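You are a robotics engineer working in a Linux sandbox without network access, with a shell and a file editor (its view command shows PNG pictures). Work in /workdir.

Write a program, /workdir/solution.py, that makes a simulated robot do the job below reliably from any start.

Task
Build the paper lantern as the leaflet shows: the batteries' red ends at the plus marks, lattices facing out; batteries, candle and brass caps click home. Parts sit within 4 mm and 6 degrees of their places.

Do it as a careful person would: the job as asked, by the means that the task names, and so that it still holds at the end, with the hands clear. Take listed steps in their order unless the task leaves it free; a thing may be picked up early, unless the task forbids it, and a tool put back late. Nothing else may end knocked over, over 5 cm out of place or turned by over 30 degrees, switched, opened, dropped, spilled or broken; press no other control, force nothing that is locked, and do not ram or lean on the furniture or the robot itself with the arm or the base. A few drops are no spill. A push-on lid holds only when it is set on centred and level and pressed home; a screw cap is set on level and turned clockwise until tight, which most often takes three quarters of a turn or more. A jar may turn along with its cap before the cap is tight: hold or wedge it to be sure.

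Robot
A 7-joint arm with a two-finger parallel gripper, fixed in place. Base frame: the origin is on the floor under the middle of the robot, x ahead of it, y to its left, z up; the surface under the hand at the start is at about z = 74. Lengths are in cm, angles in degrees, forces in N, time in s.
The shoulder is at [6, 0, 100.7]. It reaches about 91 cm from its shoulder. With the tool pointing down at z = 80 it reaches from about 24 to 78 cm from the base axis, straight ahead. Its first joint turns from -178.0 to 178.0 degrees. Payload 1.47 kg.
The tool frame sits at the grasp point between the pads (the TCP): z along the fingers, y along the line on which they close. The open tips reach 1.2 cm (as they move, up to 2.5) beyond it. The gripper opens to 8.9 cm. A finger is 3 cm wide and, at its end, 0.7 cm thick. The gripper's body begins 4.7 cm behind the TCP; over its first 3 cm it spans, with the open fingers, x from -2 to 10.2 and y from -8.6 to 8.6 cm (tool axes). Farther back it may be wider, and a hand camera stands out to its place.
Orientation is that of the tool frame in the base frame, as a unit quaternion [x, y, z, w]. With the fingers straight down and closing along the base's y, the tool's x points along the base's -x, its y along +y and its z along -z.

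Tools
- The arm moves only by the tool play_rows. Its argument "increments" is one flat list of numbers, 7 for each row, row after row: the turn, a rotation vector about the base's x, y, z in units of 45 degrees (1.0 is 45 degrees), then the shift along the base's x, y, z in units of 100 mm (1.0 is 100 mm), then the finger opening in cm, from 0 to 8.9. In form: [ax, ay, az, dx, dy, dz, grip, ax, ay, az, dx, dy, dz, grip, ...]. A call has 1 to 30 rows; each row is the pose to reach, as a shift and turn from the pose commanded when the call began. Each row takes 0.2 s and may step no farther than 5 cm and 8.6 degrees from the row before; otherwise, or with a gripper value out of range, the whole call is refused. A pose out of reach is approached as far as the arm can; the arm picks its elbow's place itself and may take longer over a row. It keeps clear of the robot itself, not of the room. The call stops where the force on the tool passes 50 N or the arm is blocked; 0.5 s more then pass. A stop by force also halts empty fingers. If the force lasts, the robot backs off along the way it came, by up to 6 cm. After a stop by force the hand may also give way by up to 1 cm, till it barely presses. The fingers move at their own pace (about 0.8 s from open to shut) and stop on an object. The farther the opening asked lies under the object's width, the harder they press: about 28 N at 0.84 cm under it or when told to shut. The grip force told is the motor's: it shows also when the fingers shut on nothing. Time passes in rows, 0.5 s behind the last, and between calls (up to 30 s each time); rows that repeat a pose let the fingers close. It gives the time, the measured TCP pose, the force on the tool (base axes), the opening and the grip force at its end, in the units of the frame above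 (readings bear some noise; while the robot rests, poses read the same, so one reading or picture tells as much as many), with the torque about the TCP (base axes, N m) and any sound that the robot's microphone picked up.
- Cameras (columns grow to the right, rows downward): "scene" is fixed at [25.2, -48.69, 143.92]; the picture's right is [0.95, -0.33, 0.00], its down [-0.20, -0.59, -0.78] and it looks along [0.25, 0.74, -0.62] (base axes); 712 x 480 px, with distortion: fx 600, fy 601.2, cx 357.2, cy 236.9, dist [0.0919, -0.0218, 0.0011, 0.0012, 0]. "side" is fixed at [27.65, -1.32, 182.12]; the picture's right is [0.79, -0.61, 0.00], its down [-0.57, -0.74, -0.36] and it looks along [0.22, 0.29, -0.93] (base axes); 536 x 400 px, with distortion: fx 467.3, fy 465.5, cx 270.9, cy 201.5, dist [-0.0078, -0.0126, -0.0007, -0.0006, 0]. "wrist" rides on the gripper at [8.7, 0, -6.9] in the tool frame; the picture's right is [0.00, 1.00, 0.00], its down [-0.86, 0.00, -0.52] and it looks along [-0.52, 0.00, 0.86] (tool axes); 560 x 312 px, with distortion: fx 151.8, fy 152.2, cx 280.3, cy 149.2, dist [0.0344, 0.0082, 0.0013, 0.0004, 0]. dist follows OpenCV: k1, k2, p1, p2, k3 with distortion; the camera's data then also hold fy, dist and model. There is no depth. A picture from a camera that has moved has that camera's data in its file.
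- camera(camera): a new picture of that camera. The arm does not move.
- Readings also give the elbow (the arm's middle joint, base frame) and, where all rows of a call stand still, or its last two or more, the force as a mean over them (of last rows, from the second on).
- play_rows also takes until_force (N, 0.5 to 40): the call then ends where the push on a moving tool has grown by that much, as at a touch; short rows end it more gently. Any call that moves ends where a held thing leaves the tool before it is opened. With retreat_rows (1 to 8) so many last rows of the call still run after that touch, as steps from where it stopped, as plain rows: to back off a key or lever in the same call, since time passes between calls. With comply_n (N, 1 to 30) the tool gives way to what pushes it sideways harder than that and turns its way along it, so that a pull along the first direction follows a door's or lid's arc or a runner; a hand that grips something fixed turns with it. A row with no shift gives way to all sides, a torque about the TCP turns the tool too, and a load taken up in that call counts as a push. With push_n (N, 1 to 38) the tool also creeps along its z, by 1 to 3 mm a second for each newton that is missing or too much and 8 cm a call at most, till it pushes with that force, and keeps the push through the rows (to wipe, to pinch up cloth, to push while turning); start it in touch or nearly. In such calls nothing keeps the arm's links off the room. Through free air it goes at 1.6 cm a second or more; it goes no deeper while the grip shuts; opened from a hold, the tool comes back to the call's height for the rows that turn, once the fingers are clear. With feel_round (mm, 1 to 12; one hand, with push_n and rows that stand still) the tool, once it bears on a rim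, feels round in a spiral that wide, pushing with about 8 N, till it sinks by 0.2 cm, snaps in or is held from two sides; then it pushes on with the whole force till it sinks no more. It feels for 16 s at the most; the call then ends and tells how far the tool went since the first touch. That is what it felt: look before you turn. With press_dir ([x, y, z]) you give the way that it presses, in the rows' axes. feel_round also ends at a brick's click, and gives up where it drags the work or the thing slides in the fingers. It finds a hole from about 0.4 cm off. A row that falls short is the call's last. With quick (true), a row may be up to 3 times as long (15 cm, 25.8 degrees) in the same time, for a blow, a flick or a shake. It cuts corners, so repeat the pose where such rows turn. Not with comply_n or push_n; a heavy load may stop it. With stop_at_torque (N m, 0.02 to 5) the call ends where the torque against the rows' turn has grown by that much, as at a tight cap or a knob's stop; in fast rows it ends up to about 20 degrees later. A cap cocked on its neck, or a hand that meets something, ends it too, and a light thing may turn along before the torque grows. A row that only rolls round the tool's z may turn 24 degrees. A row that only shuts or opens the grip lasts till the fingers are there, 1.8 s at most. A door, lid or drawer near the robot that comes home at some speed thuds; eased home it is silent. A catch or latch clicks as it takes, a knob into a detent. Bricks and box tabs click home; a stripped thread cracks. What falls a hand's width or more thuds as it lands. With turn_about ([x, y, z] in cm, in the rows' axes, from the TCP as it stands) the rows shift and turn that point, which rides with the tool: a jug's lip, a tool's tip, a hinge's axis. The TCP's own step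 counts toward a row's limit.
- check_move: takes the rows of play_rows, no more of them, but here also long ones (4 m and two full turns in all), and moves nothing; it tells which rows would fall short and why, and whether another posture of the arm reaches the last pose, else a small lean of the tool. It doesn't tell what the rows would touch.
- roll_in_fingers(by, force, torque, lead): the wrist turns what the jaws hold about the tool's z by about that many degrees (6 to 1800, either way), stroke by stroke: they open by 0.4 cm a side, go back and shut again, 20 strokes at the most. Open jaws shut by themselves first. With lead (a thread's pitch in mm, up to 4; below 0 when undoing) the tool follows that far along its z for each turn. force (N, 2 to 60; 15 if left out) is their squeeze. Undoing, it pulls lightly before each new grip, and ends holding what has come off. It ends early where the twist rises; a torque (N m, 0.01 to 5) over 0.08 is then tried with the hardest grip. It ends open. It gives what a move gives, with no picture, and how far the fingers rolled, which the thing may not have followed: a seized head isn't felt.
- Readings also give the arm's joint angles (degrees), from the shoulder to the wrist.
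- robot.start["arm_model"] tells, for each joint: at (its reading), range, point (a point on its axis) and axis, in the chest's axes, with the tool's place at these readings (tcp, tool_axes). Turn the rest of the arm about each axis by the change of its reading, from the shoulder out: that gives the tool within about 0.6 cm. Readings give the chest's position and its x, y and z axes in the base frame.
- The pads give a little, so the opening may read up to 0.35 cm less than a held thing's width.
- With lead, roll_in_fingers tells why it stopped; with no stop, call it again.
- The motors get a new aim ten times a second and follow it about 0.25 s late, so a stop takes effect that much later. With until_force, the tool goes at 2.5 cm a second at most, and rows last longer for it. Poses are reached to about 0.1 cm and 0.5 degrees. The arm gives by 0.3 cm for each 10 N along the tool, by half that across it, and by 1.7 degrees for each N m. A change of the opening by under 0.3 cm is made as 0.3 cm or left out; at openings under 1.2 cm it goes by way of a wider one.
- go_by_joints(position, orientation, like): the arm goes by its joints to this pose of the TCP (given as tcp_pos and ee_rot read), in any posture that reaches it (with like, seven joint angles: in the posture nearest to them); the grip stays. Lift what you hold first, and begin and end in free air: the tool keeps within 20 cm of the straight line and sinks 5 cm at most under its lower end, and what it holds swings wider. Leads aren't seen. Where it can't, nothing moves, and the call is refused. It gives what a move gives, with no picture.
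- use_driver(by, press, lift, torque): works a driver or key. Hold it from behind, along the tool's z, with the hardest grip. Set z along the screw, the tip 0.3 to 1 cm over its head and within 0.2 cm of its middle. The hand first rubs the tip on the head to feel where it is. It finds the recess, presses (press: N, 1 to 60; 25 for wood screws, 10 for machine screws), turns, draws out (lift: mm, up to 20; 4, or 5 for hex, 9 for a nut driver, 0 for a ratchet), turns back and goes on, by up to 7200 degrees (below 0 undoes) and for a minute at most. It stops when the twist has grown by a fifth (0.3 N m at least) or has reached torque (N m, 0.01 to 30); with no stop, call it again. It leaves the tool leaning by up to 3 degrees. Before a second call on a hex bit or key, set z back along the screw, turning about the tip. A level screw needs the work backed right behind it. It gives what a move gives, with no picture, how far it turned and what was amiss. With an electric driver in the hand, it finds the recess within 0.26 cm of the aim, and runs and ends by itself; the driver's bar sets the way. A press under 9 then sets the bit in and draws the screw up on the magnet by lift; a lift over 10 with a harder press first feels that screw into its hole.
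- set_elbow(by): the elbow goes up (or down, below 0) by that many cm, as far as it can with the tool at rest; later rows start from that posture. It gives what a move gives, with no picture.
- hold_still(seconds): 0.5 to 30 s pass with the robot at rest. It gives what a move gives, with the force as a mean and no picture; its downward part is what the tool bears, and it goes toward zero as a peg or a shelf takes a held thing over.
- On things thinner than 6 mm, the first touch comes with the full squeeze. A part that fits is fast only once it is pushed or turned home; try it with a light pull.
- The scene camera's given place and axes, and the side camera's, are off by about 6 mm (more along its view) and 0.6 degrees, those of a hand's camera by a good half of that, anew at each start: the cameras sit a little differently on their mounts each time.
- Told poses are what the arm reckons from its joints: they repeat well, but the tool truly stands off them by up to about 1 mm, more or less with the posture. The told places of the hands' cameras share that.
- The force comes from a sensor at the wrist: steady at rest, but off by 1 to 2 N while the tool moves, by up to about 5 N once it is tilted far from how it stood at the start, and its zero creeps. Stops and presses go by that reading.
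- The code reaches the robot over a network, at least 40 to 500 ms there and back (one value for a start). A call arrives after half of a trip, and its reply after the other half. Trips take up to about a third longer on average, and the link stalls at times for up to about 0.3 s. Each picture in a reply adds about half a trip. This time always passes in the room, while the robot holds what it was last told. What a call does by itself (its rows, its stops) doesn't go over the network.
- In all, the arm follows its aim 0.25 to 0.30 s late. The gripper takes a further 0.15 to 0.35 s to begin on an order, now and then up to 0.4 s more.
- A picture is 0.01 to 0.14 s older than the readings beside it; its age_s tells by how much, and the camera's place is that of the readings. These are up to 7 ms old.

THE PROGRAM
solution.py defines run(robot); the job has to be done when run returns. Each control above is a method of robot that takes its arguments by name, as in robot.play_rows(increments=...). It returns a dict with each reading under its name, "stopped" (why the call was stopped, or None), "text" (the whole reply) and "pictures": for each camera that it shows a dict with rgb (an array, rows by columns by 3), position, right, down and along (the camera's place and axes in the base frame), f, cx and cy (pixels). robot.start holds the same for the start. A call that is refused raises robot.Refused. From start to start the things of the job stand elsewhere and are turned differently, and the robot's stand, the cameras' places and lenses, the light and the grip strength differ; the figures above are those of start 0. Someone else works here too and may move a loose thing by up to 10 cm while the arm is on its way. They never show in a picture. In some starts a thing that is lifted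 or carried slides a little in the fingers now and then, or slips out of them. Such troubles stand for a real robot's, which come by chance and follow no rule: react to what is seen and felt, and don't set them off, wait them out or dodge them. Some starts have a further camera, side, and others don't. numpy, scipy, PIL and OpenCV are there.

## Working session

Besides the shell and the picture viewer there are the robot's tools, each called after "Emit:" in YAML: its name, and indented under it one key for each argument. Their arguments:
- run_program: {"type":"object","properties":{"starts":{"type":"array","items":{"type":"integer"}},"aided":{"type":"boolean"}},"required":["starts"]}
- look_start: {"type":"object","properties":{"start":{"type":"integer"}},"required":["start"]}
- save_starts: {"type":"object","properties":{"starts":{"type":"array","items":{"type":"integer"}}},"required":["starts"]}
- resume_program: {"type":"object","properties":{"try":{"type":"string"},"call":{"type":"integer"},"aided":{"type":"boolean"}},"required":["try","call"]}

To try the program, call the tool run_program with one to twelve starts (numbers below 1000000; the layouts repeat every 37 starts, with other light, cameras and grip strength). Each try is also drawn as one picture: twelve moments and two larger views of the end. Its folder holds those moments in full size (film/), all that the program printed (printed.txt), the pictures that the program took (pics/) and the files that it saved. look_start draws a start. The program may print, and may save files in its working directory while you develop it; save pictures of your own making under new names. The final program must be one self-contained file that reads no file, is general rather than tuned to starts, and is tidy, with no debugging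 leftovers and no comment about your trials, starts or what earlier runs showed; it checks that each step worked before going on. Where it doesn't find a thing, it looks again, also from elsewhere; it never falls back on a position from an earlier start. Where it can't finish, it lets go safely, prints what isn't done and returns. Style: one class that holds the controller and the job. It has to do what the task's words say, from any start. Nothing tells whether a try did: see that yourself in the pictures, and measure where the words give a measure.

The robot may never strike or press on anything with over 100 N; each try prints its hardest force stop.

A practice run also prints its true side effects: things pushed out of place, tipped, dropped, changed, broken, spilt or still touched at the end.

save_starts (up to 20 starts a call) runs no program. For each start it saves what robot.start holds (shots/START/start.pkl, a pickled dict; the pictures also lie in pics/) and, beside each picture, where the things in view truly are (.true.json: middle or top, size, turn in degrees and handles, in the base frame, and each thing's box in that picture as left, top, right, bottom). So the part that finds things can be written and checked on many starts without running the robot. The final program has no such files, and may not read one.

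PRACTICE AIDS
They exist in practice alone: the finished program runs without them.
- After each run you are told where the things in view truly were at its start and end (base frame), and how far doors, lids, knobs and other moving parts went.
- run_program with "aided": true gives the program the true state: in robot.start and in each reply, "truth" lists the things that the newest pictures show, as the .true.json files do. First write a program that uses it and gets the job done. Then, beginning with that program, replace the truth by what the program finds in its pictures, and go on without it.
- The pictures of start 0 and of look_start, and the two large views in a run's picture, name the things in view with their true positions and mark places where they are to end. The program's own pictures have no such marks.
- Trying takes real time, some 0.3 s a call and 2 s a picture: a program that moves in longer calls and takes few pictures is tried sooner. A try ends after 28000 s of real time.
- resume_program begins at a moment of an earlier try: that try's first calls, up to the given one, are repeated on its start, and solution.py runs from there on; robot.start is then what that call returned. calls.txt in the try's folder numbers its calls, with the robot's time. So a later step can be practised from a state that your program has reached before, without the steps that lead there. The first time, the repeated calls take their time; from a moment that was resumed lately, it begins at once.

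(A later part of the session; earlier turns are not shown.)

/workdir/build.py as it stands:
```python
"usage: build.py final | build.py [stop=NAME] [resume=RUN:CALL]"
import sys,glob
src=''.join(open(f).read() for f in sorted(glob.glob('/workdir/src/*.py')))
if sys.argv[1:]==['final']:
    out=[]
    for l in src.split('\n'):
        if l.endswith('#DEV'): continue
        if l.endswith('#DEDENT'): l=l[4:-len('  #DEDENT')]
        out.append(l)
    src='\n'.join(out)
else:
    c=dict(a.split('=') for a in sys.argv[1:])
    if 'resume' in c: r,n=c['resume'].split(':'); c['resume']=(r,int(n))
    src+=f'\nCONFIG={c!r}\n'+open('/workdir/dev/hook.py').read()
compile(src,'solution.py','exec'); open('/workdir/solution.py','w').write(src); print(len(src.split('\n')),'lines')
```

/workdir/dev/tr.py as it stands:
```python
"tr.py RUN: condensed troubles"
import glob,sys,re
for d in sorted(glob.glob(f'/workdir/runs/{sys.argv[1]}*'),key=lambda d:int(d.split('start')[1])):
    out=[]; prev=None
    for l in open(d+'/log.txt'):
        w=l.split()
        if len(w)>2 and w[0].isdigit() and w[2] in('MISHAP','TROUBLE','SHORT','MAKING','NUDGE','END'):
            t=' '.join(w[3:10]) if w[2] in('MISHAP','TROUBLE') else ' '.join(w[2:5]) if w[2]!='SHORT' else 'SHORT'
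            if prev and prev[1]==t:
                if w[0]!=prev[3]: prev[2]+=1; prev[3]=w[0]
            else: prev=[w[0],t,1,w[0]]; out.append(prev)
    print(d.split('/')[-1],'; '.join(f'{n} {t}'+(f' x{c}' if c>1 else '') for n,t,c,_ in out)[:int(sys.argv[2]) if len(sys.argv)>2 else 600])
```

Emit:
run_program:
  starts: [50,51,52,53,54,55,56,57,58,59,19,43]
  aided: true

```text
start 50: the program ran to its end; ended at 1208 s after 572 calls; force stops 0; side effects: none; picture: runs/027_start50/film.png
truly, at the start (base frame, cm): lantern plinth middle [43.2, 41.2, 76.0], turned -58.0 degrees; grooved post middle [61.2, 31.0, 83.0], turned -50.0 degrees; grooved post middle [65.4, 26.1, 83.0], turned -50.0 degrees; grooved post middle [69.6, 21.1, 83.0], turned -50.0 degrees; grooved post middle [73.8, 16.1, 83.0], turned -50.0 degrees; cream lattice panel middle [14.6, 67.9, 80.7], turned -48.0 degrees; red lattice panel middle [24.2, 57.2, 80.7], turned -48.0 degrees; cream lattice panel middle [19.9, 72.6, 80.7], turned -48.0 degrees; red lattice panel middle [29.4, 61.8, 80.7], turned -48.0 degrees; top rail middle [48.4, 14.6, 75.4], turned -50.0 degrees; top rail middle [52.2, 17.8, 75.4], turned -50.0 degrees; top rail middle [56.0, 21.1, 75.4], turned -50.0 degrees; top rail middle [59.8, 24.3, 75.4], turned -50.0 degrees; lantern roof middle [13.1, 48.5, 77.1], turned -84.0 degrees; lantern battery middle [53.0, 2.9, 75.1], turned -120.0 degrees; lantern battery middle [69.7, 5.7, 74.7], turned -136.0 degrees
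truly, at the end (base frame, cm): lantern plinth middle [43.3, 41.2, 76.0], turned -57.0 degrees; grooved post middle [41.5, 32.9, 83.0], turned 33.0 degrees; grooved post middle [45.1, 49.5, 83.0], turned -147.0 degrees; grooved post middle [51.6, 39.4, 83.1], turned 123.0 degrees; grooved post middle [35.0, 43.0, 83.0], turned -57.0 degrees; cream lattice panel middle [48.4, 44.4, 82.7], turned 123.0 degrees; red lattice panel middle [46.6, 36.1, 82.7], turned 33.0 degrees; cream lattice panel middle [38.3, 37.9, 82.7], turned -57.0 degrees; red lattice panel middle [40.1, 46.2, 82.7], turned -147.0 degrees; top rail middle [38.2, 38.0, 89.4], turned 123.0 degrees; top rail middle [48.3, 44.5, 89.4], turned 123.0 degrees; top rail middle [46.5, 36.2, 89.4], turned 33.0 degrees; top rail middle [40.0, 46.3, 89.4], turned 33.0 degrees; lantern roof middle [43.3, 41.2, 91.7], turned -148.0 degrees; lantern battery middle [46.1, 43.0, 77.9], turned -57.0 degrees; lantern battery middle [40.4, 39.4, 77.9], turned -57.0 degrees
The lantern is built.
572 1208s END cpu 71

start 51: the program ran to its end; ended at 1056 s after 515 calls; force stops 0; side effects: none; picture: runs/027_start51/film.png
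truly, at the start (base frame, cm): lantern plinth middle [47.8, 4.5, 76.0], turned -111.0 degrees; grooved post middle [50.7, -13.8, 83.0], turned -83.0 degrees; grooved post middle [51.5, -20.2, 83.0], turned -83.0 degrees; grooved post middle [52.3, -26.7, 83.0], turned -83.0 degrees; grooved post middle [53.1, -33.1, 83.0], turned -83.0 degrees; cream lattice panel middle [46.3, 43.7, 80.7], turned -90.0 degrees; red lattice panel middle [46.3, 29.3, 80.7], turned -90.0 degrees; cream lattice panel middle [53.3, 43.7, 80.7], turned -90.0 degrees; red lattice panel middle [53.3, 29.3, 80.7], turned -90.0 degrees; top rail middle [31.0, -20.5, 75.4], turned -83.0 degrees; top rail middle [36.0, -19.9, 75.4], turned -83.0 degrees; top rail middle [40.9, -19.3, 75.4], turned -83.0 degrees; top rail middle [45.9, -18.7, 75.4], turned -83.0 degrees; lantern roof middle [32.7, 24.1, 77.1], turned -10.0 degrees; lantern battery middle [26.2, -36.3, 74.7], turned 60.0 degrees; lantern battery middle [45.6, -42.2, 74.7], turned 28.0 degrees
truly, at the end (base frame, cm): lantern plinth middle [47.9, 4.5, 76.0], turned -111.0 degrees; grooved post middle [40.1, 1.1, 83.0], turned -22.0 degrees; grooved post middle [51.3, -3.3, 83.1], turned 69.0 degrees; grooved post middle [55.7, 7.9, 83.0], turned 158.0 degrees; grooved post middle [44.5, 12.3, 83.0], turned -111.0 degrees; cream lattice panel middle [53.5, 2.3, 82.7], turned 69.0 degrees; red lattice panel middle [45.8, -1.1, 82.7], turned -22.0 degrees; cream lattice panel middle [42.3, 6.7, 82.7], turned -111.0 degrees; red lattice panel middle [50.1, 10.1, 82.7], turned 159.0 degrees; top rail middle [42.3, 6.8, 89.4], turned 69.0 degrees; top rail middle [53.5, 2.4, 89.4], turned 69.0 degrees; top rail middle [45.7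, -1.0, 89.4], turned -21.0 degrees; top rail middle [50.1, 10.1, 89.4], turned -21.0 degrees; lantern roof middle [47.9, 4.5, 91.7], turned -21.0 degrees; lantern battery middle [44.7, 5.8, 77.9], turned -111.0 degrees; lantern battery middle [51.0, 3.3, 77.9], turned -111.0 degrees
The lantern is built.
515 1056s END cpu 64

start 52: the program ran to its end; ended at 1229 s after 551 calls; force stops 0; side effects: none; picture: runs/027_start52/film.png
truly, at the start (base frame, cm): lantern plinth middle [38.8, 37.3, 76.0], turned -94.0 degrees; grooved post middle [56.8, 27.5, 83.0], turned -49.0 degrees; grooved post middle [61.1, 22.6, 83.0], turned -49.0 degrees; grooved post middle [65.4, 17.7, 83.0], turned -49.0 degrees; grooved post middle [69.7, 12.8, 83.0], turned -49.0 degrees; cream lattice panel middle [8.9, 64.9, 80.7], turned -40.0 degrees; red lattice panel middle [19.9, 55.6, 80.7], turned -40.0 degrees; cream lattice panel middle [13.4, 70.2, 80.7], turned -40.0 degrees; red lattice panel middle [24.4, 61.0, 80.7], turned -40.0 degrees; top rail middle [44.3, 10.7, 75.4], turned -49.0 degrees; top rail middle [48.1, 14.0, 75.4], turned -49.0 degrees; top rail middle [51.8, 17.4, 75.4], turned -49.0 degrees; top rail middle [55.6, 20.7, 75.4], turned -49.0 degrees; lantern roof middle [13.0, 47.7, 77.1], turned -40.0 degrees; lantern battery middle [53.1, -7.4, 74.7], turned -22.0 degrees; lantern battery middle [62.7, -0.7, 75.2], turned 133.0 degrees
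truly, at the end (base frame, cm): lantern plinth middle [38.9, 37.3, 76.0], turned -94.0 degrees; grooved post middle [44.4, 30.8, 83.0], turned 85.0 degrees; grooved post middle [32.4, 31.7, 83.0], turned -5.0 degrees; grooved post middle [33.3, 43.7, 83.1], turned -95.0 degrees; grooved post middle [45.3, 42.8, 83.1], turned 176.0 degrees; cream lattice panel middle [44.9, 36.8, 82.7], turned 86.0 degrees; red lattice panel middle [38.5, 31.3, 82.7], turned -5.0 degrees; cream lattice panel middle [32.9, 37.8, 82.7], turned -94.0 degrees; red lattice panel middle [39.3, 43.2, 82.7], turned 176.0 degrees; top rail middle [32.9, 37.7, 89.4], turned 86.0 degrees; top rail middle [44.9, 36.9, 89.4], turned 86.0 degrees; top rail middle [38.5, 31.3, 89.4], turned -4.0 degrees; top rail middle [39.3, 43.3, 89.4], turned -4.0 degrees; lantern roof middle [38.9, 37.4, 91.7], turned -94.0 degrees; lantern battery middle [42.3, 37.1, 77.9], turned -94.0 degrees; lantern battery middle [35.5, 37.6, 77.9], turned -94.0 degrees
The lantern is built.
551 1229s END cpu 73

start 53: the program ran to its end; ended at 1143 s after 538 calls; force stops 0; side effects: none; picture: runs/027_start53/film.png
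truly, at the start (base frame, cm): lantern plinth middle [39.7, 33.6, 76.0], turned 137.0 degrees; grooved post middle [54.0, 26.1, 83.0], turned -43.0 degrees; grooved post middle [58.8, 21.7, 83.0], turned -43.0 degrees; grooved post middle [63.6, 17.3, 83.0], turned -43.0 degrees; grooved post middle [68.4, 12.9, 83.0], turned -43.0 degrees; cream lattice panel middle [11.5, 59.8, 80.7], turned -45.0 degrees; red lattice panel middle [21.6, 49.5, 80.7], turned -45.0 degrees; cream lattice panel middle [16.5, 64.7, 80.7], turned -45.0 degrees; red lattice panel middle [26.6, 54.5, 80.7], turned -45.0 degrees; top rail middle [43.3, 8.2, 75.4], turned -43.0 degrees; top rail middle [46.7, 11.9, 75.4], turned -43.0 degrees; top rail middle [50.1, 15.6, 75.4], turned -43.0 degrees; top rail middle [53.5, 19.2, 75.4], turned -43.0 degrees; lantern roof middle [10.3, 46.1, 77.1], turned 97.0 degrees; lantern battery middle [49.7, -2.7, 75.2], turned 58.0 degrees; lantern battery middle [63.2, -1.3, 75.2], turned 144.0 degrees
truly, at the end (base frame, cm): lantern plinth middle [39.7, 33.6, 76.0], turned 137.0 degrees; grooved post middle [39.9, 25.1, 83.0], turned 47.0 degrees; grooved post middle [39.4, 42.1, 83.0], turned -133.0 degrees; grooved post middle [31.2, 33.4, 83.0], turned -43.0 degrees; grooved post middle [48.1, 33.9, 83.0], turned 137.0 degrees; cream lattice panel middle [35.5, 29.3, 82.7], turned -43.0 degrees; red lattice panel middle [44.1, 29.6, 82.7], turned 47.0 degrees; cream lattice panel middle [43.7, 38.0, 82.7], turned 137.0 degrees; red lattice panel middle [35.4, 37.8, 82.7], turned -133.0 degrees; top rail middle [35.5, 29.3, 89.4], turned -43.0 degrees; top rail middle [43.7, 38.0, 89.4], turned -44.0 degrees; top rail middle [35.3,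 37.7, 89.4], turned 47.0 degrees; top rail middle [44.0, 29.5, 89.4], turned 47.0 degrees; lantern roof middle [39.7, 33.6, 91.7], turned 47.0 degrees; lantern battery middle [42.0, 36.0, 77.9], turned 137.0 degrees; lantern battery middle [37.3, 31.1, 77.9], turned 137.0 degrees
The lantern is built.
538 1142s END cpu 72

start 54: the program ran to its end; ended at 1285 s after 584 calls; force stops 0; side effects: none; picture: runs/027_start54/film.png
truly, at the start (base frame, cm): lantern plinth middle [46.8, -10.9, 76.0], turned -63.0 degrees; grooved post middle [52.0, -30.0, 83.0], turned -90.0 degrees; grooved post middle [52.0, -36.5, 83.0], turned -90.0 degrees; grooved post middle [52.0, -43.0, 83.0], turned -90.0 degrees; grooved post middle [52.0, -49.5, 83.0], turned -90.0 degrees; cream lattice panel middle [47.0, 29.6, 80.7], turned -95.0 degrees; red lattice panel middle [45.7, 15.2, 80.7], turned -95.0 degrees; cream lattice panel middle [54.0, 28.9, 80.7], turned -95.0 degrees; red lattice panel middle [52.6, 14.6, 80.7], turned -95.0 degrees; top rail middle [31.6, -34.3, 75.4], turned -90.0 degrees; top rail middle [42.5, -54.9, 75.1], turned -2.0 degrees; top rail middle [41.6, -34.3, 75.4], turned -90.0 degrees; top rail middle [46.6, -34.3, 75.4], turned -90.0 degrees; lantern roof middle [32.2, 9.9, 77.1], turned 171.0 degrees; lantern battery middle [38.5, -46.4, 75.5], turned 1.0 degrees; lantern battery middle [27.7, -53.9, 75.2], turned -1.0 degrees
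truly, at the end (base frame, cm): lantern plinth middle [46.8, -10.9, 76.0], turned -63.0 degrees; grooved post middle [38.7, -8.3, 83.0], turned -63.0 degrees; grooved post middle [44.2, -19.0, 83.0], turned 27.0 degrees; grooved post middle [49.4, -2.8, 83.0], turned -153.0 degrees; grooved post middle [54.9, -13.5, 83.0], turned 117.0 degrees; cream lattice panel middle [41.5, -13.7, 82.7], turned -62.0 degrees; red lattice panel middle [49.6, -16.2, 82.7], turned 28.0 degrees; cream lattice panel middle [52.2, -8.2, 82.7], turned 117.0 degrees; red lattice panel middle [44.1, -5.6, 82.7], turned -152.0 degrees; top rail middle [41.4, -13.6, 89.4], turned -63.0 degrees; top rail middle [52.2, -8.2, 89.4], turned -63.0 degrees; top rail middle [44.0, -5.6, 89.4], turned 27.0 degrees; top rail middle [49.6, -16.3, 89.4], turned 27.0 degrees; lantern roof middle [46.8, -11.0, 91.7], turned 117.0 degrees; lantern battery middle [43.8, -12.5, 77.9], turned -63.0 degrees; lantern battery middle [49.8, -9.4, 77.9], turned -63.0 degrees
The lantern is built.
584 1285s END cpu 81

start 55: the program ran to its end; ended at 970 s after 524 calls; force stops 0; side effects: none; picture: runs/027_start55/film.png
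truly, at the start (base frame, cm): lantern plinth middle [42.3, -2.5, 76.0], turned 56.0 degrees; grooved post middle [50.1, -26.6, 83.0], turned -98.0 degrees; grooved post middle [49.3, -33.1, 83.0], turned -98.0 degrees; grooved post middle [48.4, -39.5, 83.0], turned -98.0 degrees; grooved post middle [47.5, -46.0, 83.0], turned -98.0 degrees; cream lattice panel middle [42.3, 32.9, 80.7], turned -93.0 degrees; red lattice panel middle [41.5, 18.5, 80.7], turned -93.0 degrees; cream lattice panel middle [49.2, 32.6, 80.7], turned -93.0 degrees; red lattice panel middle [48.5, 18.2, 80.7], turned -93.0 degrees; top rail middle [24.1, -31.2, 74.6], turned -96.0 degrees; top rail middle [34.3, -28.8, 75.4], turned -98.0 degrees; top rail middle [39.3, -29.5, 75.4], turned -98.0 degrees; top rail middle [44.2, -30.2, 75.4], turned -98.0 degrees; lantern roof middle [29.8, 16.7, 77.1], turned -99.0 degrees; lantern battery middle [31.9, -54.4, 74.7], turned 156.0 degrees; lantern battery middle [38.9, -42.7, 75.5], turned -60.0 degrees
truly, at the end (base frame, cm): lantern plinth middle [42.3, -2.5, 76.0], turned 56.0 degrees; grooved post middle [34.0, -4.0, 83.0], turned -34.0 degrees; grooved post middle [43.9, -10.8, 83.0], turned 55.0 degrees; grooved post middle [50.7, -0.9, 83.0], turned 146.0 degrees; grooved post middle [40.8, 5.9, 83.0], turned -124.0 degrees; cream lattice panel middle [47.3, -5.8, 82.7], turned 56.0 degrees; red lattice panel middle [39.0, -7.4, 82.7], turned -35.0 degrees; cream lattice panel middle [37.4, 0.9, 82.7], turned -124.0 degrees; red lattice panel middle [45.7, 2.4, 82.7], turned 146.0 degrees; top rail middle [37.4, 0.9, 89.4], turned 56.0 degrees; top rail middle [47.3, -5.9, 89.4], turned 56.0 degrees; top rail middle [38.9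, -7.5, 89.4], turned -35.0 degrees; top rail middle [45.7, 2.5, 89.4], turned -35.0 degrees; lantern roof middle [42.4, -2.5, 91.7], turned -125.0 degrees; lantern battery middle [39.5, -0.5, 78.0], turned 56.0 degrees; lantern battery middle [45.2, -4.3, 77.9], turned 56.0 degrees
The lantern is built.
524 970s END cpu 71

start 56: the program ran to its end; ended at 1118 s after 608 calls; force stops 0; side effects: none; picture: runs/027_start56/film.png
truly, at the start (base frame, cm): lantern plinth middle [36.9, 36.2, 76.0], turned -138.0 degrees; grooved post middle [58.6, 32.4, 83.0], turned -40.0 degrees; grooved post middle [63.6, 28.2, 83.0], turned -40.0 degrees; grooved post middle [68.6, 24.1, 83.0], turned -40.0 degrees; grooved post middle [73.6, 19.9, 83.0], turned -40.0 degrees; cream lattice panel middle [12.4, 67.2, 80.7], turned -45.0 degrees; red lattice panel middle [22.6, 57.0, 80.7], turned -45.0 degrees; cream lattice panel middle [17.4, 72.1, 80.7], turned -45.0 degrees; red lattice panel middle [27.6, 62.0, 80.7], turned -45.0 degrees; top rail middle [43.7, 14.0, 75.1], turned 135.0 degrees; top rail middle [52.1, 17.8, 75.4], turned -40.0 degrees; top rail middle [55.3, 21.7, 75.4], turned -40.0 degrees; top rail middle [58.5, 25.5, 75.4], turned -40.0 degrees; lantern roof middle [15.4, 46.1, 77.1], turned -104.0 degrees; lantern battery middle [61.0, 1.5, 75.5], turned -78.0 degrees; lantern battery middle [64.2, 8.6, 75.9], turned -40.0 degrees
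truly, at the end (base frame, cm): lantern plinth middle [36.9, 36.2, 76.0], turned -138.0 degrees; grooved post middle [36.5, 27.7, 83.1], turned 42.0 degrees; grooved post middle [37.4, 44.7, 83.0], turned -138.0 degrees; grooved post middle [45.4, 35.8, 83.1], turned 133.0 degrees; grooved post middle [28.5, 36.7, 83.1], turned -48.0 degrees; cream lattice panel middle [32.9, 40.7, 82.7], turned -138.0 degrees; red lattice panel middle [41.4, 40.2, 82.7], turned 132.0 degrees; cream lattice panel middle [41.0, 31.8, 82.7], turned 42.0 degrees; red lattice panel middle [32.5, 32.2, 82.7], turned -49.0 degrees; top rail middle [33.0, 40.7, 89.4], turned -138.0 degrees; top rail middle [41.0, 31.7, 89.4], turned 42.0 degrees; top rail middle [32.5, 32.2, 89.4], turned 132.0 degrees; top rail middle [41.4, 40.2, 89.4], turned 132.0 degrees; lantern roof middle [36.9, 36.2, 91.7], turned -138.0 degrees; lantern battery middle [34.8, 38.8, 77.9], turned -138.0 degrees; lantern battery middle [39.3, 33.8, 77.9], turned -138.0 degrees
The lantern is built.
608 1118s END cpu 86

start 57: the program ran to its end; ended at 1074 s after 563 calls; force stops 0; side effects: none; picture: runs/027_start57/film.png
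truly, at the start (base frame, cm): lantern plinth middle [46.5, -4.5, 76.0], turned -166.0 degrees; grooved post middle [52.9, -24.3, 83.0], turned -87.0 degrees; grooved post middle [53.3, -30.7, 83.0], turned -87.0 degrees; grooved post middle [53.6, -37.2, 83.0], turned -87.0 degrees; grooved post middle [53.9, -43.7, 83.0], turned -87.0 degrees; cream lattice panel middle [47.6, 29.9, 80.7], turned -95.0 degrees; red lattice panel middle [46.4, 15.5, 80.7], turned -95.0 degrees; cream lattice panel middle [54.6, 29.3, 80.7], turned -95.0 degrees; red lattice panel middle [53.4, 15.0, 80.7], turned -95.0 degrees; top rail middle [31.1, -18.9, 75.3], turned 103.0 degrees; top rail middle [37.8, -29.3, 75.4], turned -87.0 degrees; top rail middle [42.8, -29.0, 75.4], turned -87.0 degrees; top rail middle [47.8, -28.8, 75.4], turned -87.0 degrees; lantern roof middle [37.5, 15.1, 77.1], turned -75.0 degrees; lantern battery middle [25.2, -51.4, 74.7], turned -60.0 degrees; lantern battery middle [48.0, -53.4, 74.7], turned -116.0 degrees
truly, at the end (base frame, cm): lantern plinth middle [46.5, -4.5, 76.0], turned -166.0 degrees; grooved post middle [42.2, -11.9, 83.1], turned 14.0 degrees; grooved post middle [39.2, -0.2, 83.0], turned -76.0 degrees; grooved post middle [53.8, -8.9, 83.1], turned 104.0 degrees; grooved post middle [50.8, 2.8, 83.0], turned -166.0 degrees; cream lattice panel middle [48.0, -10.3, 82.7], turned 15.0 degrees; red lattice panel middle [40.7, -6.1, 82.7], turned -76.0 degrees; cream lattice panel middle [45.0, 1.3, 82.7], turned -166.0 degrees; red lattice panel middle [52.3, -3.1, 82.7], turned 105.0 degrees; top rail middle [45.0, 1.3, 89.4], turned -166.0 degrees; top rail middle [48.1, -10.3, 89.4], turned 14.0 degrees; top rail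 middle [40.7, -6.0, 89.4], turned -75.0 degrees; top rail middle [52.3, -3.1, 89.4], turned -75.0 degrees; lantern roof middle [46.5, -4.6, 91.7], turned -75.0 degrees; lantern battery middle [47.4, -7.8, 77.9], turned -166.0 degrees; lantern battery middle [45.7, -1.2, 77.9], turned -166.0 degrees
The lantern is built.
563 1074s END cpu 85

start 58: the program ran to its end; ended at 1179 s after 588 calls; force stops 0; side effects: none; picture: runs/027_start58/film.png
truly, at the start (base frame, cm): lantern plinth middle [42.0, 36.9, 76.0], turned -37.0 degrees; grooved post middle [60.1, 30.5, 83.0], turned -45.0 degrees; grooved post middle [64.7, 25.9, 83.0], turned -45.0 degrees; grooved post middle [69.3, 21.3, 83.0], turned -45.0 degrees; grooved post middle [73.8, 16.6, 83.0], turned -45.0 degrees; cream lattice panel middle [15.3, 61.8, 80.7], turned -47.0 degrees; red lattice panel middle [25.0, 51.3, 80.7], turned -47.0 degrees; cream lattice panel middle [20.4, 66.6, 80.7], turned -47.0 degrees; red lattice panel middle [30.2, 56.0, 80.7], turned -47.0 degrees; top rail middle [58.1, -3.7, 74.6], turned -44.0 degrees; top rail middle [52.2, 16.6, 75.4], turned -45.0 degrees; top rail middle [55.8, 20.1, 75.4], turned -45.0 degrees; top rail middle [59.3, 23.7, 75.4], turned -45.0 degrees; lantern roof middle [20.1, 42.8, 77.1], turned -67.0 degrees; lantern battery middle [78.3, 5.9, 74.7], turned -120.0 degrees; lantern battery middle [63.6, 9.2, 75.5], turned 124.0 degrees
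truly, at the end (base frame, cm): lantern plinth middle [42.0, 36.9, 76.0], turned -37.0 degrees; grooved post middle [43.3, 28.5, 83.0], turned 53.0 degrees; grooved post middle [40.8, 45.3, 83.0], turned -127.0 degrees; grooved post middle [33.7, 35.7, 83.0], turned -37.0 degrees; grooved post middle [50.5, 38.1, 83.1], turned 144.0 degrees; cream lattice panel middle [38.5, 32.0, 82.7], turned -37.0 degrees; red lattice panel middle [46.9, 33.3, 82.7], turned 54.0 degrees; cream lattice panel middle [45.6, 41.7, 82.7], turned 144.0 degrees; red lattice panel middle [37.3, 40.5, 82.7], turned -127.0 degrees; top rail middle [45.7, 41.7, 89.4], turned -37.0 degrees; top rail middle [38.5, 32.0, 89.4], turned -37.0 degrees; top rail middle [37.3, 40.5, 89.4], turned 53.0 degrees; top rail middle [46.9, 33.3, 89.4], turned 53.0 degrees; lantern roof middle [42.0, 36.9, 91.7], turned -127.0 degrees; lantern battery middle [44.1, 39.6, 77.9], turned -37.0 degrees; lantern battery middle [40.0, 34.1, 77.9], turned -37.0 degrees
259 523s MISHAP a cream panel has slid in the fingers
The lantern is built.
588 1179s END cpu 73

start 59: the program ran to its end; ended at 1206 s after 628 calls; force stops 0; side effects: none; picture: runs/027_start59/film.png
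truly, at the start (base frame, cm): lantern plinth middle [55.2, 9.1, 76.0], turned 167.0 degrees; grooved post middle [65.4, -14.1, 83.0], turned -103.0 degrees; grooved post middle [64.0, -20.4, 83.0], turned -103.0 degrees; grooved post middle [62.6, -26.8, 83.0], turned -103.0 degrees; grooved post middle [61.2, -33.1, 83.0], turned -103.0 degrees; cream lattice panel middle [56.3, 43.7, 80.7], turned -90.0 degrees; red lattice panel middle [56.3, 29.3, 80.7], turned -90.0 degrees; cream lattice panel middle [63.3, 43.7, 80.7], turned -90.0 degrees; red lattice panel middle [63.3, 29.3, 80.7], turned -90.0 degrees; top rail middle [44.6, -13.8, 75.4], turned -103.0 degrees; top rail middle [49.4, -12.9, 75.4], turned -109.0 degrees; top rail middle [54.3, -16.0, 75.4], turned -103.0 degrees; top rail middle [59.2, -17.1, 75.4], turned -103.0 degrees; lantern roof middle [45.8, 29.5, 77.1], turned -90.0 degrees; lantern battery middle [38.3, -26.0, 75.2], turned 163.0 degrees; lantern battery middle [52.8, -42.4, 74.7], turned -145.0 degrees
truly, at the end (base frame, cm): lantern plinth middle [55.2, 9.1, 76.0], turned 167.0 degrees; grooved post middle [48.0, 4.6, 83.0], turned -13.0 degrees; grooved post middle [62.4, 13.7, 83.1], turned 167.0 degrees; grooved post middle [59.7, 2.0, 83.0], turned 77.0 degrees; grooved post middle [50.6, 16.3, 83.1], turned -102.0 degrees; cream lattice panel middle [53.9, 3.3, 82.7], turned -13.0 degrees; red lattice panel middle [61.1, 7.9, 82.7], turned 77.0 degrees; cream lattice panel middle [56.6, 15.0, 82.7], turned 168.0 degrees; red lattice panel middle [49.3, 10.4, 82.7], turned -103.0 degrees; top rail middle [53.9, 3.3, 89.4], turned -13.0 degrees; top rail middle [56.5, 15.0, 89.4], turned 167.0 degrees; top rail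 middle [49.4, 10.4, 89.4], turned 78.0 degrees; top rail middle [61.1, 7.8, 89.4], turned 77.0 degrees; lantern roof middle [55.2, 9.1, 91.7], turned -103.0 degrees; lantern battery middle [55.9, 12.4, 77.9], turned 167.0 degrees; lantern battery middle [54.5, 5.8, 77.9], turned 167.0 degrees
232 449s MISHAP a cream panel has slid in the fingers
267 524s MISHAP a cream panel has slid in the fingers
281 551s MISHAP a cream panel has slid in the fingers
The lantern is built.
628 1206s END cpu 95

start 19: the program ran to its end; ended at 1141 s after 590 calls; force stops 0; side effects: none; picture: runs/027_start19/film.png
truly, at the start (base frame, cm): lantern plinth middle [36.9, 36.2, 76.0], turned -138.0 degrees; grooved post middle [58.6, 32.4, 83.0], turned -40.0 degrees; grooved post middle [63.6, 28.2, 83.0], turned -40.0 degrees; grooved post middle [68.6, 24.1, 83.0], turned -40.0 degrees; grooved post middle [73.6, 19.9, 83.0], turned -40.0 degrees; cream lattice panel middle [12.4, 67.2, 80.7], turned -45.0 degrees; red lattice panel middle [22.6, 57.0, 80.7], turned -45.0 degrees; cream lattice panel middle [17.4, 72.1, 80.7], turned -45.0 degrees; red lattice panel middle [27.6, 62.0, 80.7], turned -45.0 degrees; top rail middle [43.7, 14.0, 75.1], turned 135.0 degrees; top rail middle [52.1, 17.8, 75.4], turned -40.0 degrees; top rail middle [55.3, 21.7, 75.4], turned -40.0 degrees; top rail middle [58.5, 25.5, 75.4], turned -40.0 degrees; lantern roof middle [15.4, 46.1, 77.1], turned -104.0 degrees; lantern battery middle [61.0, 1.5, 75.5], turned -78.0 degrees; lantern battery middle [64.2, 8.6, 75.9], turned -40.0 degrees
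truly, at the end (base frame, cm): lantern plinth middle [36.9, 36.2, 76.0], turned -138.0 degrees; grooved post middle [36.5, 27.8, 83.0], turned 42.0 degrees; grooved post middle [37.4, 44.7, 83.0], turned -138.0 degrees; grooved post middle [45.4, 35.8, 83.1], turned 132.0 degrees; grooved post middle [28.5, 36.7, 83.0], turned -48.0 degrees; cream lattice panel middle [32.9, 40.7, 82.7], turned -138.0 degrees; red lattice panel middle [41.3, 40.3, 82.7], turned 132.0 degrees; cream lattice panel middle [41.0, 31.8, 82.7], turned 42.0 degrees; red lattice panel middle [32.4, 32.2, 82.7], turned -48.0 degrees; top rail middle [33.0, 40.7, 89.4], turned -138.0 degrees; top rail middle [41.0, 31.8, 89.4], turned 42.0 degrees; top rail middle [32.5, 32.2, 89.4], turned 132.0 degrees; top rail middle [41.4, 40.3, 89.4], turned 132.0 degrees; lantern roof middle [36.9, 36.2, 91.7], turned -138.0 degrees; lantern battery middle [39.2, 33.7, 77.9], turned -138.0 degrees; lantern battery middle [34.7, 38.8, 77.9], turned -138.0 degrees
The lantern is built.
590 1140s END cpu 78

start 43: the program ran to its end; ended at 1128 s after 540 calls; force stops 0; side effects: none; picture: runs/027_start43/film.png
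truly, at the start (base frame, cm): lantern plinth middle [38.1, -2.4, 76.0], turned -33.0 degrees; grooved post middle [49.6, -26.7, 83.0], turned -95.0 degrees; grooved post middle [49.0, -33.2, 83.0], turned -95.0 degrees; grooved post middle [48.4, -39.6, 83.0], turned -95.0 degrees; grooved post middle [47.7, -46.1, 83.0], turned -95.0 degrees; cream lattice panel middle [42.4, 32.6, 80.7], turned -92.0 degrees; red lattice panel middle [41.8, 18.2, 80.7], turned -92.0 degrees; cream lattice panel middle [49.4, 32.3, 80.7], turned -92.0 degrees; red lattice panel middle [48.8, 17.9, 80.7], turned -92.0 degrees; top rail middle [23.2, -21.0, 74.6], turned -84.0 degrees; top rail middle [33.9, -29.5, 75.4], turned -95.0 degrees; top rail middle [38.8, -30.0, 75.4], turned -95.0 degrees; top rail middle [43.8, -30.5, 75.4], turned -95.0 degrees; lantern roof middle [27.9, 20.2, 77.1], turned -90.0 degrees; lantern battery middle [31.0, -48.1, 75.5], turned -43.0 degrees; lantern battery middle [29.4, -38.0, 75.5], turned 80.0 degrees
truly, at the end (base frame, cm): lantern plinth middle [38.1, -2.4, 76.0], turned -33.0 degrees; grooved post middle [29.8, -4.2, 83.0], turned -33.0 degrees; grooved post middle [39.9, -10.7, 83.0], turned 57.0 degrees; grooved post middle [46.4, -0.6, 83.0], turned 147.0 degrees; grooved post middle [36.3, 5.9, 83.0], turned -123.0 degrees; cream lattice panel middle [35.0, -7.4, 82.7], turned -33.0 degrees; red lattice panel middle [43.2, -5.6, 82.7], turned 57.0 degrees; cream lattice panel middle [41.5, 2.6, 82.7], turned 147.0 degrees; red lattice panel middle [33.1, 0.9, 82.7], turned -122.0 degrees; top rail middle [34.9, -7.4, 89.4], turned -33.0 degrees; top rail middle [41.5, 2.6, 89.4], turned -33.0 degrees; top rail middle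 [33.1, 0.8, 89.4], turned 57.0 degrees; top rail middle [43.2, -5.7, 89.4], turned 57.0 degrees; lantern roof middle [38.2, -2.4, 91.7], turned -123.0 degrees; lantern battery middle [40.0, 0.4, 77.9], turned -33.0 degrees; lantern battery middle [36.4, -5.3, 77.9], turned -33.0 degrees
The lantern is built.
540 1128s END cpu 72
```

```bash
cd /workdir && ls runs | tail -13 | tr '\n' ' ' && diff -r src src_027 && python dev/tr.py 027 300
```

```text
026_start49 027_start19 027_start43 027_start50 027_start51 027_start52 027_start53 027_start54 027_start55 027_start56 027_start57 027_start58 027_start59 027_start19 590 END cpu 78
027_start43 540 END cpu 72
027_start50 572 END cpu 71
027_start51 515 END cpu 64
027_start52 551 END cpu 73
027_start53 538 END cpu 72
027_start54 584 END cpu 81
027_start55 524 END cpu 71
027_start56 608 END cpu 86
027_start57 563 END cpu 85
027_start58 259 a cream panel has slid in the; 588 END cpu 73
027_start59 232 a cream panel has slid in the x3; 628 END cpu 95
```

```bash
cd /workdir && cat src/a_geom.py | sed -n 20,220p; cat src/c_fit.py
```

```text
# ---------------------------------------------------------------- poses

def unit(v):
    v = np.asarray(v, float)
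    return v / np.maximum(np.linalg.norm(v, axis=-1, keepdims=True), 1e-12)


def pose(rotation=None, place=(0, 0, 0)):
    T = np.eye(4)
    if rotation is not None:
        T[:3, :3] = rotation
    T[:3, 3] = place
    return T


def shift(x=0.0, y=0.0, z=0.0):
    return pose(None, (x, y, z))


def turn(axis, angle):
    return pose(Rotation.from_rotvec(unit(axis) * np.radians(angle)).as_matrix())


def moved(T, by):
    return shift(*by) @ T


def nudge(v):
    """The pose given by a shift and a rotation vector in degrees."""
    return pose(Rotation.from_rotvec(np.radians(v[3:])).as_matrix(), v[:3])


def apply(T, points):
    return np.asarray(points, float) @ T[:3, :3].T + T[:3, 3]


def rotation_between(A, B):
    """The rotation vector, in degrees and base axes, that leads from A to B."""
    return np.degrees(Rotation.from_matrix(B[:3, :3] @ A[:3, :3].T).as_rotvec())


def apart(A, B):
    """The distance and the angle between two poses."""
    return np.linalg.norm(A[:3, 3] - B[:3, 3]), np.linalg.norm(rotation_between(A, B))


def blend(A, B, share):
    T = nudge(np.r_[0, 0, 0, share * rotation_between(A, B)]) @ A
    T[:3, 3] = A[:3, 3] + share * (B[:3, 3] - A[:3, 3])
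    return T


def bearing(v):
    return np.degrees(np.arctan2(v[1], v[0]))


def angle_between(a, b):
    return np.degrees(np.arccos(np.clip(unit(a) @ unit(b), -1, 1)))


def wrap(angle):
    return (angle + 180) % 360 - 180


def flat(x, y, z, yaw):
    return shift(x, y, z) @ turn(Z, yaw)


def hand_pose(place, heading, pitch=0.0):
    """Fingers down with the camera towards the heading; pitch swings the fingers that way."""
    return flat(*place, heading) @ turn(X, 180) @ turn(Y, pitch)


# ---------------------------------------------------------------- shapes

def along_edge(a, b, spacing):
    count = max(1, round(np.linalg.norm(b - a) / spacing))
    return a + (np.arange(count)[:, None] + 0.5) / count * (b - a)


def solid(corners):
    """A convex solid: its planes, its edges with the normals on either side, and points on them."""
    corners = np.unique(np.round(np.asarray(corners, float), 6), axis=0)
    hull = ConvexHull(corners)
    edges = []
    for face, others in enumerate(hull.neighbors):
        for k, other in enumerate(others):
            n1, n2 = hull.equations[face, :3], hull.equations[other, :3]
            if other > face and n1 @ n2 < 0.99999:
                edges.append((*corners[np.delete(hull.simplices[face], k)], n1, n2))
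    _, distinct = np.unique(np.round(hull.equations, 3) + 0.0, axis=0, return_index=True)
    middle = (corners.min(0) + corners.max(0)) / 2
    corners = corners[hull.vertices]
    return SimpleNamespace(corners=corners, planes=hull.equations[distinct], edges=edges, middle=middle,
                           radius=np.linalg.norm(corners - middle, axis=1).max(),
                           skin=np.vstack([corners] + [along_edge(a, b, 0.5) for a, b, _, _ in edges]))


def block(xs, ys, zs):
    """A box; a single number stands for that much to either side."""
    spans = [(-s, s) if np.isscalar(s) else s for s in (xs, ys, zs)]
    return solid(list(itertools.product(*spans)))


def ring(radius, z, count=24):
    a = np.arange(count) * 2 * np.pi / count
    return np.c_[radius * np.cos(a), radius * np.sin(a), np.full(count, z)]


def lathe(profile, count=24):
    """A round solid about z, from pairs of radius and height."""
    return solid(np.vstack([ring(r, z, count) for r, z in profile]))


def placed(T, body):
    return SimpleNamespace(planes=body.planes @ inverse(T), middle=apply(T, body.middle), radius=body.radius)


def loop(points, normal):
    """A closed line drawn on a face."""
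    points = np.asarray(points, float)
    return [(a, b, normal, normal) for a, b in zip(points, np.roll(points, -1, 0))]


def band(radius, z):
    """A line drawn round a cylinder."""
    points = ring(radius, z)
    return [(a, b, normal, normal) for a, b in zip(points, np.roll(points, -1, 0)) for normal in [unit((a + b) * (1, 1, 0))]]


def square(x, y, z, half):
    return [(x - half, y - half, z), (x + half, y - half, z), (x + half, y + half, z), (x - half, y + half, z)]


def depth_in(body, points):
    """How far points lie inside a solid; below zero outside."""
    return -(points @ body.planes[:, :3].T + body.planes[:, 3]).max(-1)


def shape(name, solids, marks=(), plain=(), spacing=0.3, middle=None, **traits):
    """A model, with points spread along the edges that its solids leave in the open.

    marks are further edges; plain solids take up room but have no edges worth looking for.
    """
    rows = []
    for owner, edges in [(body, body.edges) for body in solids] + [(None, marks)]:
        for a, b, n1, n2 in edges:
            points = along_edge(a, b, spacing)
            free = np.ones(len(points), bool)
            for body in solids:
                if owner is not None and body is not owner:
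                    for n, m in ((n1, n2), (n2, n1)):
                        free &= depth_in(body, points + 0.01 * (n - unit(m - (m @ n) * n))) < 0
            sharp = owner is None or n1 @ n2 < 0.7
            rows += [np.r_[p, (b - a) / len(points), n1, n2, sharp] for p in points[free]]
    rows = np.array(rows)
    solids = [*solids, *plain]
    corners = np.vstack([body.corners for body in solids])
    middle = (corners.min(0) + corners.max(0)) / 2 if middle is None else np.array(middle, float)
    return SimpleNamespace(name=name, solids=solids, corners=corners, middle=middle,
                           radius=np.linalg.norm(corners - middle, axis=1).max(),
                           points=rows[:, :3], steps=rows[:, 3:6], n1=rows[:, 6:9], n2=rows[:, 9:12],
                           sharp=rows[:, 12] > 0, **traits)


def joined(base, parts):
    """A model with the edges and solids of further ones, given as (model, pose), added to it."""
    whole, parts = SimpleNamespace(**vars(base)), [(base, np.eye(4)), *parts]
    whole.solids = [placed(T, body) for model, T in parts for body in model.solids]
    whole.points = np.vstack([apply(T, model.points) for model, T in parts])
    whole.sharp = np.concatenate([model.sharp for model, _ in parts])
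    for name in ("steps", "n1", "n2"):
        setattr(whole, name, np.vstack([getattr(model, name) @ T[:3, :3].T for model, T in parts]))
    whole.radius = np.linalg.norm(whole.points - base.middle, axis=1).max()
    return whole


def blocked(solids, eye, points, grow=0.0):
    """Which points the solids hide from the eye; all in the solids' frame."""
    rays = points - eye
    lengths = np.linalg.norm(rays, axis=1)
    rays = rays / lengths[:, None]
    hidden = np.zeros(len(points), bool)
    for body in solids:
        to = body.middle - eye
        near = np.flatnonzero((to @ to - (rays @ to) ** 2 < (body.radius + 2 * abs(grow)) ** 2) & ~hidden)
        if len(near):
            rate = rays[near] @ body.planes[:, :3].T
            rate[np.abs(rate) < 1e-9] = 1e-9
            t = (grow - body.planes[:, :3] @ eye - body.planes[:, 3]) / rate
            enter = np.where(rate < 0, t, 0).max(1)
            leave = np.minimum(np.where(rate > 0, t, np.inf).min(1), lengths[near])
            hidden[near] = enter < leave
    return hidden




# ---------------------------------------------------------------- pictures

def ramp(value, none, full):
    return np.clip((value - none) / (full - none), 0, 1)


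def materials(rgb):
    """How much each pixel looks like each material, whatever the light and the camera's cast."""
    log = np.log(cv2.GaussianBlur(rgb, (0, 0), 0.7) + 8)
    red, yellow, light = log[..., 0] - log[..., 1], log[..., 1] - log[..., 2], log.mean(2)
    upper = np.s_[:len(rgb) * 55 // 100:2, ::2]
    bright, tint = light[upper] > np.percentile(light[upper], 90) - 0.6, (red + yellow)[upper]
    grey, board = bright & (tint < 0.62), bright & (tint > 0.8)
    white = [np.clip(np.median(c[upper][grey]), usual - 0.05, usual + 0.05) if grey.sum() > 300 else usual
             for c, usual in ((red, 0.18), (yellow, 0.23))]
    red, yellow = red - white[0], yellow - white[1]
    light = light - np.median(light[upper][board if board.sum() > 300 else bright])
    tint, woody = red + yellow, red - 0.75 * yellow - 0.06 * light
    return dict(
        grey=ramp(tint, 0.38, 0.22) * ramp(light, -1.2, -0.8), pale=ramp(tint, 0.38, 0.22) * ramp(light, -0.4, -0.2),
        table=ramp(tint, 0.3, 0.4) * ramp(woody, 0.1, 0.06) * ramp(light, -0.6, -0.4),
        wood=ramp(woody, 0.05, 0.1) * ramp(woody, 0.5, 0.4) * ramp(red, 0.1, 0.2),
        timber=ramp(red, 0.1, 0.25) * ramp(light, 0.1, -0.2),
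        red=ramp(red - yellow, 0.3, 0.5), pink=ramp(red - yellow, 0.22, 0.45),
        dark=ramp(tint, 0.15, 0) * ramp(light, 0, -0.2),
        brass=ramp(yellow - red, 0.2, 0.4), flame=ramp(yellow - red, 0.08, 0.2) * ramp(yellow, 0.15, 0.3),
        cream=ramp(yellow, 0.02, 0.06) * ramp(yellow, 0.26, 0.18) * ramp(red, 0.15, 0.09) * ramp(light, 0, 0.3))


def make_view(picture, tool, opening):
    """A picture of the hand's camera, with all that is needed to measure in it."""
    axes = np.c_[picture["right"], picture["down"], picture["along"]]
    rgb = np.asarray(picture["rgb"])[..., :3].astype(np.float32)
    return SimpleNamespace(
        smooth=cv2.GaussianBlur(rgb, (0, 0), 0.5), tool=tool, opening=opening,
        materials={name: np.uint8(255 * share) for name, share in materials(rgb).items()},
        told=pose(Rotation.from_matrix(axes).as_matrix(), picture["position"]), fix=np.eye(4),
        focal=np.array([picture["f"], picture.get("fy", picture["f"])], float),
        centre=np.array([picture["cx"], picture["cy"]], float),
        dist=np.array(picture.get("dist", np.zeros(5)), float), size=np.array(rgb.shape[1::-1]))


def camera_of(view):
    return view.told @ view.fix


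def to_pixels(view, local):
    """Pixels of points given in the camera's frame; points out of sight go far outside."""
    depth = np.maximum(local[..., 2], 1e-3)
    x, y = local[..., 0] / depth, local[..., 1] / depth
    k1, k2, p1, p2, k3 = view.dist
    r2 = x * x + y * y
    limit = 1.5 * ((view.size / 2 / view.focal) ** 2).sum()
    near = np.minimum(r2, limit)
    gain = 1 + near * (k1 + near * (k2 + near * k3))
    inside = r2 < limit
    u = x * gain + inside * (2 * p1 * x * y + p2 * (r2 + 2 * x * x))
    v = y * gain + inside * (p1 * (r2 + 2 * y * y) + 2 * p2 * x * y)
    return np.clip(np.stack([u, v], -1) * view.focal + view.centre, -3000, 3000)


def project(view, points):
    return to_pixels(view, apply(inverse(camera_of(view)), points))


def in_frame(view, pixels, margin=2):
    return ((pixels > margin) & (pixels < view.size - 1 - margin)).all(-1)


def sample(image, pixels):
    grid = np.ascontiguousarray(pixels, np.float32)
    table = grid.reshape(-1, grid.shape[-2], 2)
    values = cv2.remap(image, table, None, cv2.INTER_LINEAR, borderMode=cv2.BORDER_REPLICATE)
    return values.reshape(grid.shape[:-1] + image.shape[2:])


def hidden_from(eye, points, screens):
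    """Which points lie behind any of the screens, given as (solids, pose)."""
    hidden = np.zeros(len(points), bool)
    ends = points + 0.25 * unit(eye - points)
    for solids, T in screens:
        back = inverse(T)
        hidden |= blocked(solids, apply(back, eye), apply(back, ends), 0.06)
    return hidden


def screens_for(view, model, T, others):
    """The hand and those of the other things that may stand between the camera and a model."""
    eye = camera_of(view)[:3, 3]
    to = apply(T, model.middle) - eye
    screens = [(hand_solids(view.opening), view.tool)]
    for other in others:
        at = apply(other.pose, other.model.middle) - eye
        share = np.clip(at @ to / (to @ to), 0, 1)
        if np.linalg.norm(at - share * to) < other.model.radius + model.radius:
            screens.append((other.model.solids, other.pose))
    return screens


def visible_edges(view, model, T, others=()):
    """The numbers of the model's edge points that the view should show."""
    camera = camera_of(view)[:3, 3]
    eye = apply(inverse(T), camera)
    look = unit(eye - model.points)
    f1, f2 = (look * model.n1).sum(1), (look * model.n2).sum(1)
    shown = np.flatnonzero((f1 * f2 < 0) | (model.sharp & (f1 > 0.08) & (f2 > 0.08)))
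    shown = shown[in_frame(view, project(view, apply(T, model.points[shown])), 4)]
    if len(shown):
        shown = shown[~blocked(model.solids, eye, model.points[shown] + 0.05 * look[shown], -0.01)]
        shown = shown[~hidden_from(camera, apply(T, model.points[shown]), screens_for(view, model, T, others))]
    return shown


CONTRAST = np.array([[0.3, 0.5, 0.2], [0.9, -0.9, 0], [0.3, 0.4, -0.7]], np.float32).T


def edge_search(view, pixels, along, reach):
    """Offsets across each expected edge to the likeliest real edge, and that edge's strength."""
    across = along[:, ::-1] * (1, -1)
    offsets = np.arange(-np.ceil(reach) - 1, np.ceil(reach) + 1.01, 0.5)
    line = pixels[:, None] + offsets[None, :, None] * across[:, None]
    profile = sum(sample(view.smooth, line + k * along[:, None]) for k in (-1, 0, 1)) / 3
    profile = 6 * profile / np.sqrt(profile.mean(1, keepdims=True) + 15) @ CONTRAST
    slope = np.linalg.norm(profile[:, 2:] - profile[:, :-2], axis=2)
    before, at, after = slope[:, :-2], slope[:, 1:-1], slope[:, 2:]
    offsets = offsets[2:-2]
    merit = ((at >= before) & (at > after)) * at / (at + 4) * np.exp(-0.5 * (offsets / (0.7 * reach)) ** 2)
    rows, best = np.arange(len(pixels)), merit.argmax(1)
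    before, at, after = before[rows, best], at[rows, best], after[rows, best]
    fine = 0.25 * (before - after) / np.minimum(before - 2 * at + after, -1e-6)
    return offsets[best] + np.clip(fine, -0.25, 0.25), np.where(merit[rows, best] > 0, at, 0), across


def edge_terms(view, model, T, shown, pivot, reach):
    """Per edge point: its miss in pixels, its length, its clearness and how part and camera move it."""
    to_camera = inverse(camera_of(view))
    world = apply(T, model.points[shown])
    local = apply(to_camera, world)
    around = to_pixels(view, local[:, None] + 0.01 * np.eye(4, 3))
    pixels, lens = around[:, 3], (around[:, :3] - around[:, 3:]) / 0.01
    step = np.einsum("nji,nj->ni", lens, model.steps[shown] @ (to_camera @ T)[:3, :3].T)
    miss, strength, across = edge_search(view, pixels, unit(step), reach)
    pull = np.einsum("ni,nji->nj", across, lens)
    own = pull @ (to_camera @ pivot)[:3, :3]
    slopes = np.c_[own, np.radians(np.cross(apply(inverse(pivot), world), own)),
                   -pull, -np.radians(np.cross(local, pull))]
    return miss, np.minimum(np.linalg.norm(step, axis=1), 5), strength ** 2 / (strength ** 2 + 9), slopes


def fit(model, T, views, spread, others=(), reaches=(6, 4, 3, 2, 1.5, 1.5), pivot=None, camera_spread=None):
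    """Moves a model until its edges lie on those in the views.

    spread says how far the pose may be off along and about the axes of the pivot.
    With camera_spread, the correction of the views' common camera is found too.
    """
    free = 6 if camera_spread is None else 12
    prior = np.diag(1 / np.r_[spread, camera_spread if free == 12 else []] ** 2)
    pivot = T if pivot is None else pivot
    on_pivot, total, chosen = inverse(pivot) @ T, np.zeros(free), None
    for count, reach in enumerate(reaches):
        if count % 3 == 0:
            chosen = [(view, shown) for view in views for shown in [visible_edges(view, model, T, others)] if len(shown)]
        if not chosen:
            return SimpleNamespace(model=model, pose=T, score=0.0, seen=0.0, error=np.asarray(spread, float))
        miss, length, clear, J = map(np.concatenate, zip(
            *(edge_terms(view, model, T, shown, pivot, reach) for view, shown in chosen)))
        J, change = J[:, :free], np.zeros(free)
        for _ in range(4):
            weight = length * clear / (1 + ((miss - J @ change) / (0.3 * reach)) ** 2) ** 2 / reach ** 2
            normal = J.T @ (weight[:, None] * J) + prior
            change = np.linalg.solve(normal, J.T @ (weight * miss) - prior @ total)
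        total += change
        pivot = pivot @ nudge(change[:6])
        T = pivot @ on_pivot
        if free == 12:
            fix = views[0].fix @ nudge(change[6:])
            for view in views:
                view.fix = fix
    agree = clear * np.exp(-0.5 * ((miss - J @ change) / 0.6) ** 2)
    return SimpleNamespace(model=model, pose=T, score=(length * agree).sum() / length.sum(), seen=length.sum(),
                           error=np.sqrt(np.diag(np.linalg.inv(normal)))[:6])


def colour_match(model, T, views, others=()):
    """How well the views show the model's colours at this pose, from 0 to 1."""
    points = apply(T, np.vstack([group for _, group in model.colours]))
    owner = np.repeat(np.arange(len(model.colours)), [len(group) for _, group in model.colours])
    total, weight = np.full(len(model.colours), 0.004), np.full(len(model.colours), 0.01)
    for view in views:
        eye, pixels = camera_of(view)[:3, 3], project(view, points)
        shown = in_frame(view, pixels) & ~hidden_from(eye, points, screens_for(view, model, T, others))
        trust = shown * (20 / np.linalg.norm(points - eye, axis=1)) ** 2
        for k, (material, _) in enumerate(model.colours):
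            total[k] += trust[owner == k] @ sample(view.materials[material], pixels[owner == k]) / 255
            weight[k] += trust[owner == k].sum()
    return (total / weight).mean()
```

```bash
cd /workdir && python build.py final && cp solution.py final_028.py && grep -n "DEV\|self.note\|checkpoint\|self.seen\|open(\|pickle" solution.py | head; python -m pyflakes solution.py 2>&1 | head; awk 'length>130' solution.py | wc -l; sed -n '/def build/,/def withdraw/p' solution.py
```

```text
2107 lines
python3.13: No module named pyflakes
11
    def build(self):
        self.survey()
        for name, seats in self.steps:
            for _ in range(5 * len(seats) + 6):
                free = [seat for seat in seats if seat.part is None]
                if free:
                    item = self.choose(free)
                    try:
                        self.fetch(item, free)
                    except RuntimeError as trouble:
                        if self.held or item.failures > 7:
                            raise
            if any(seat.part is None for seat in seats):
                raise RuntimeError(f"the {name} are not all in place")

    def withdraw(self):
```

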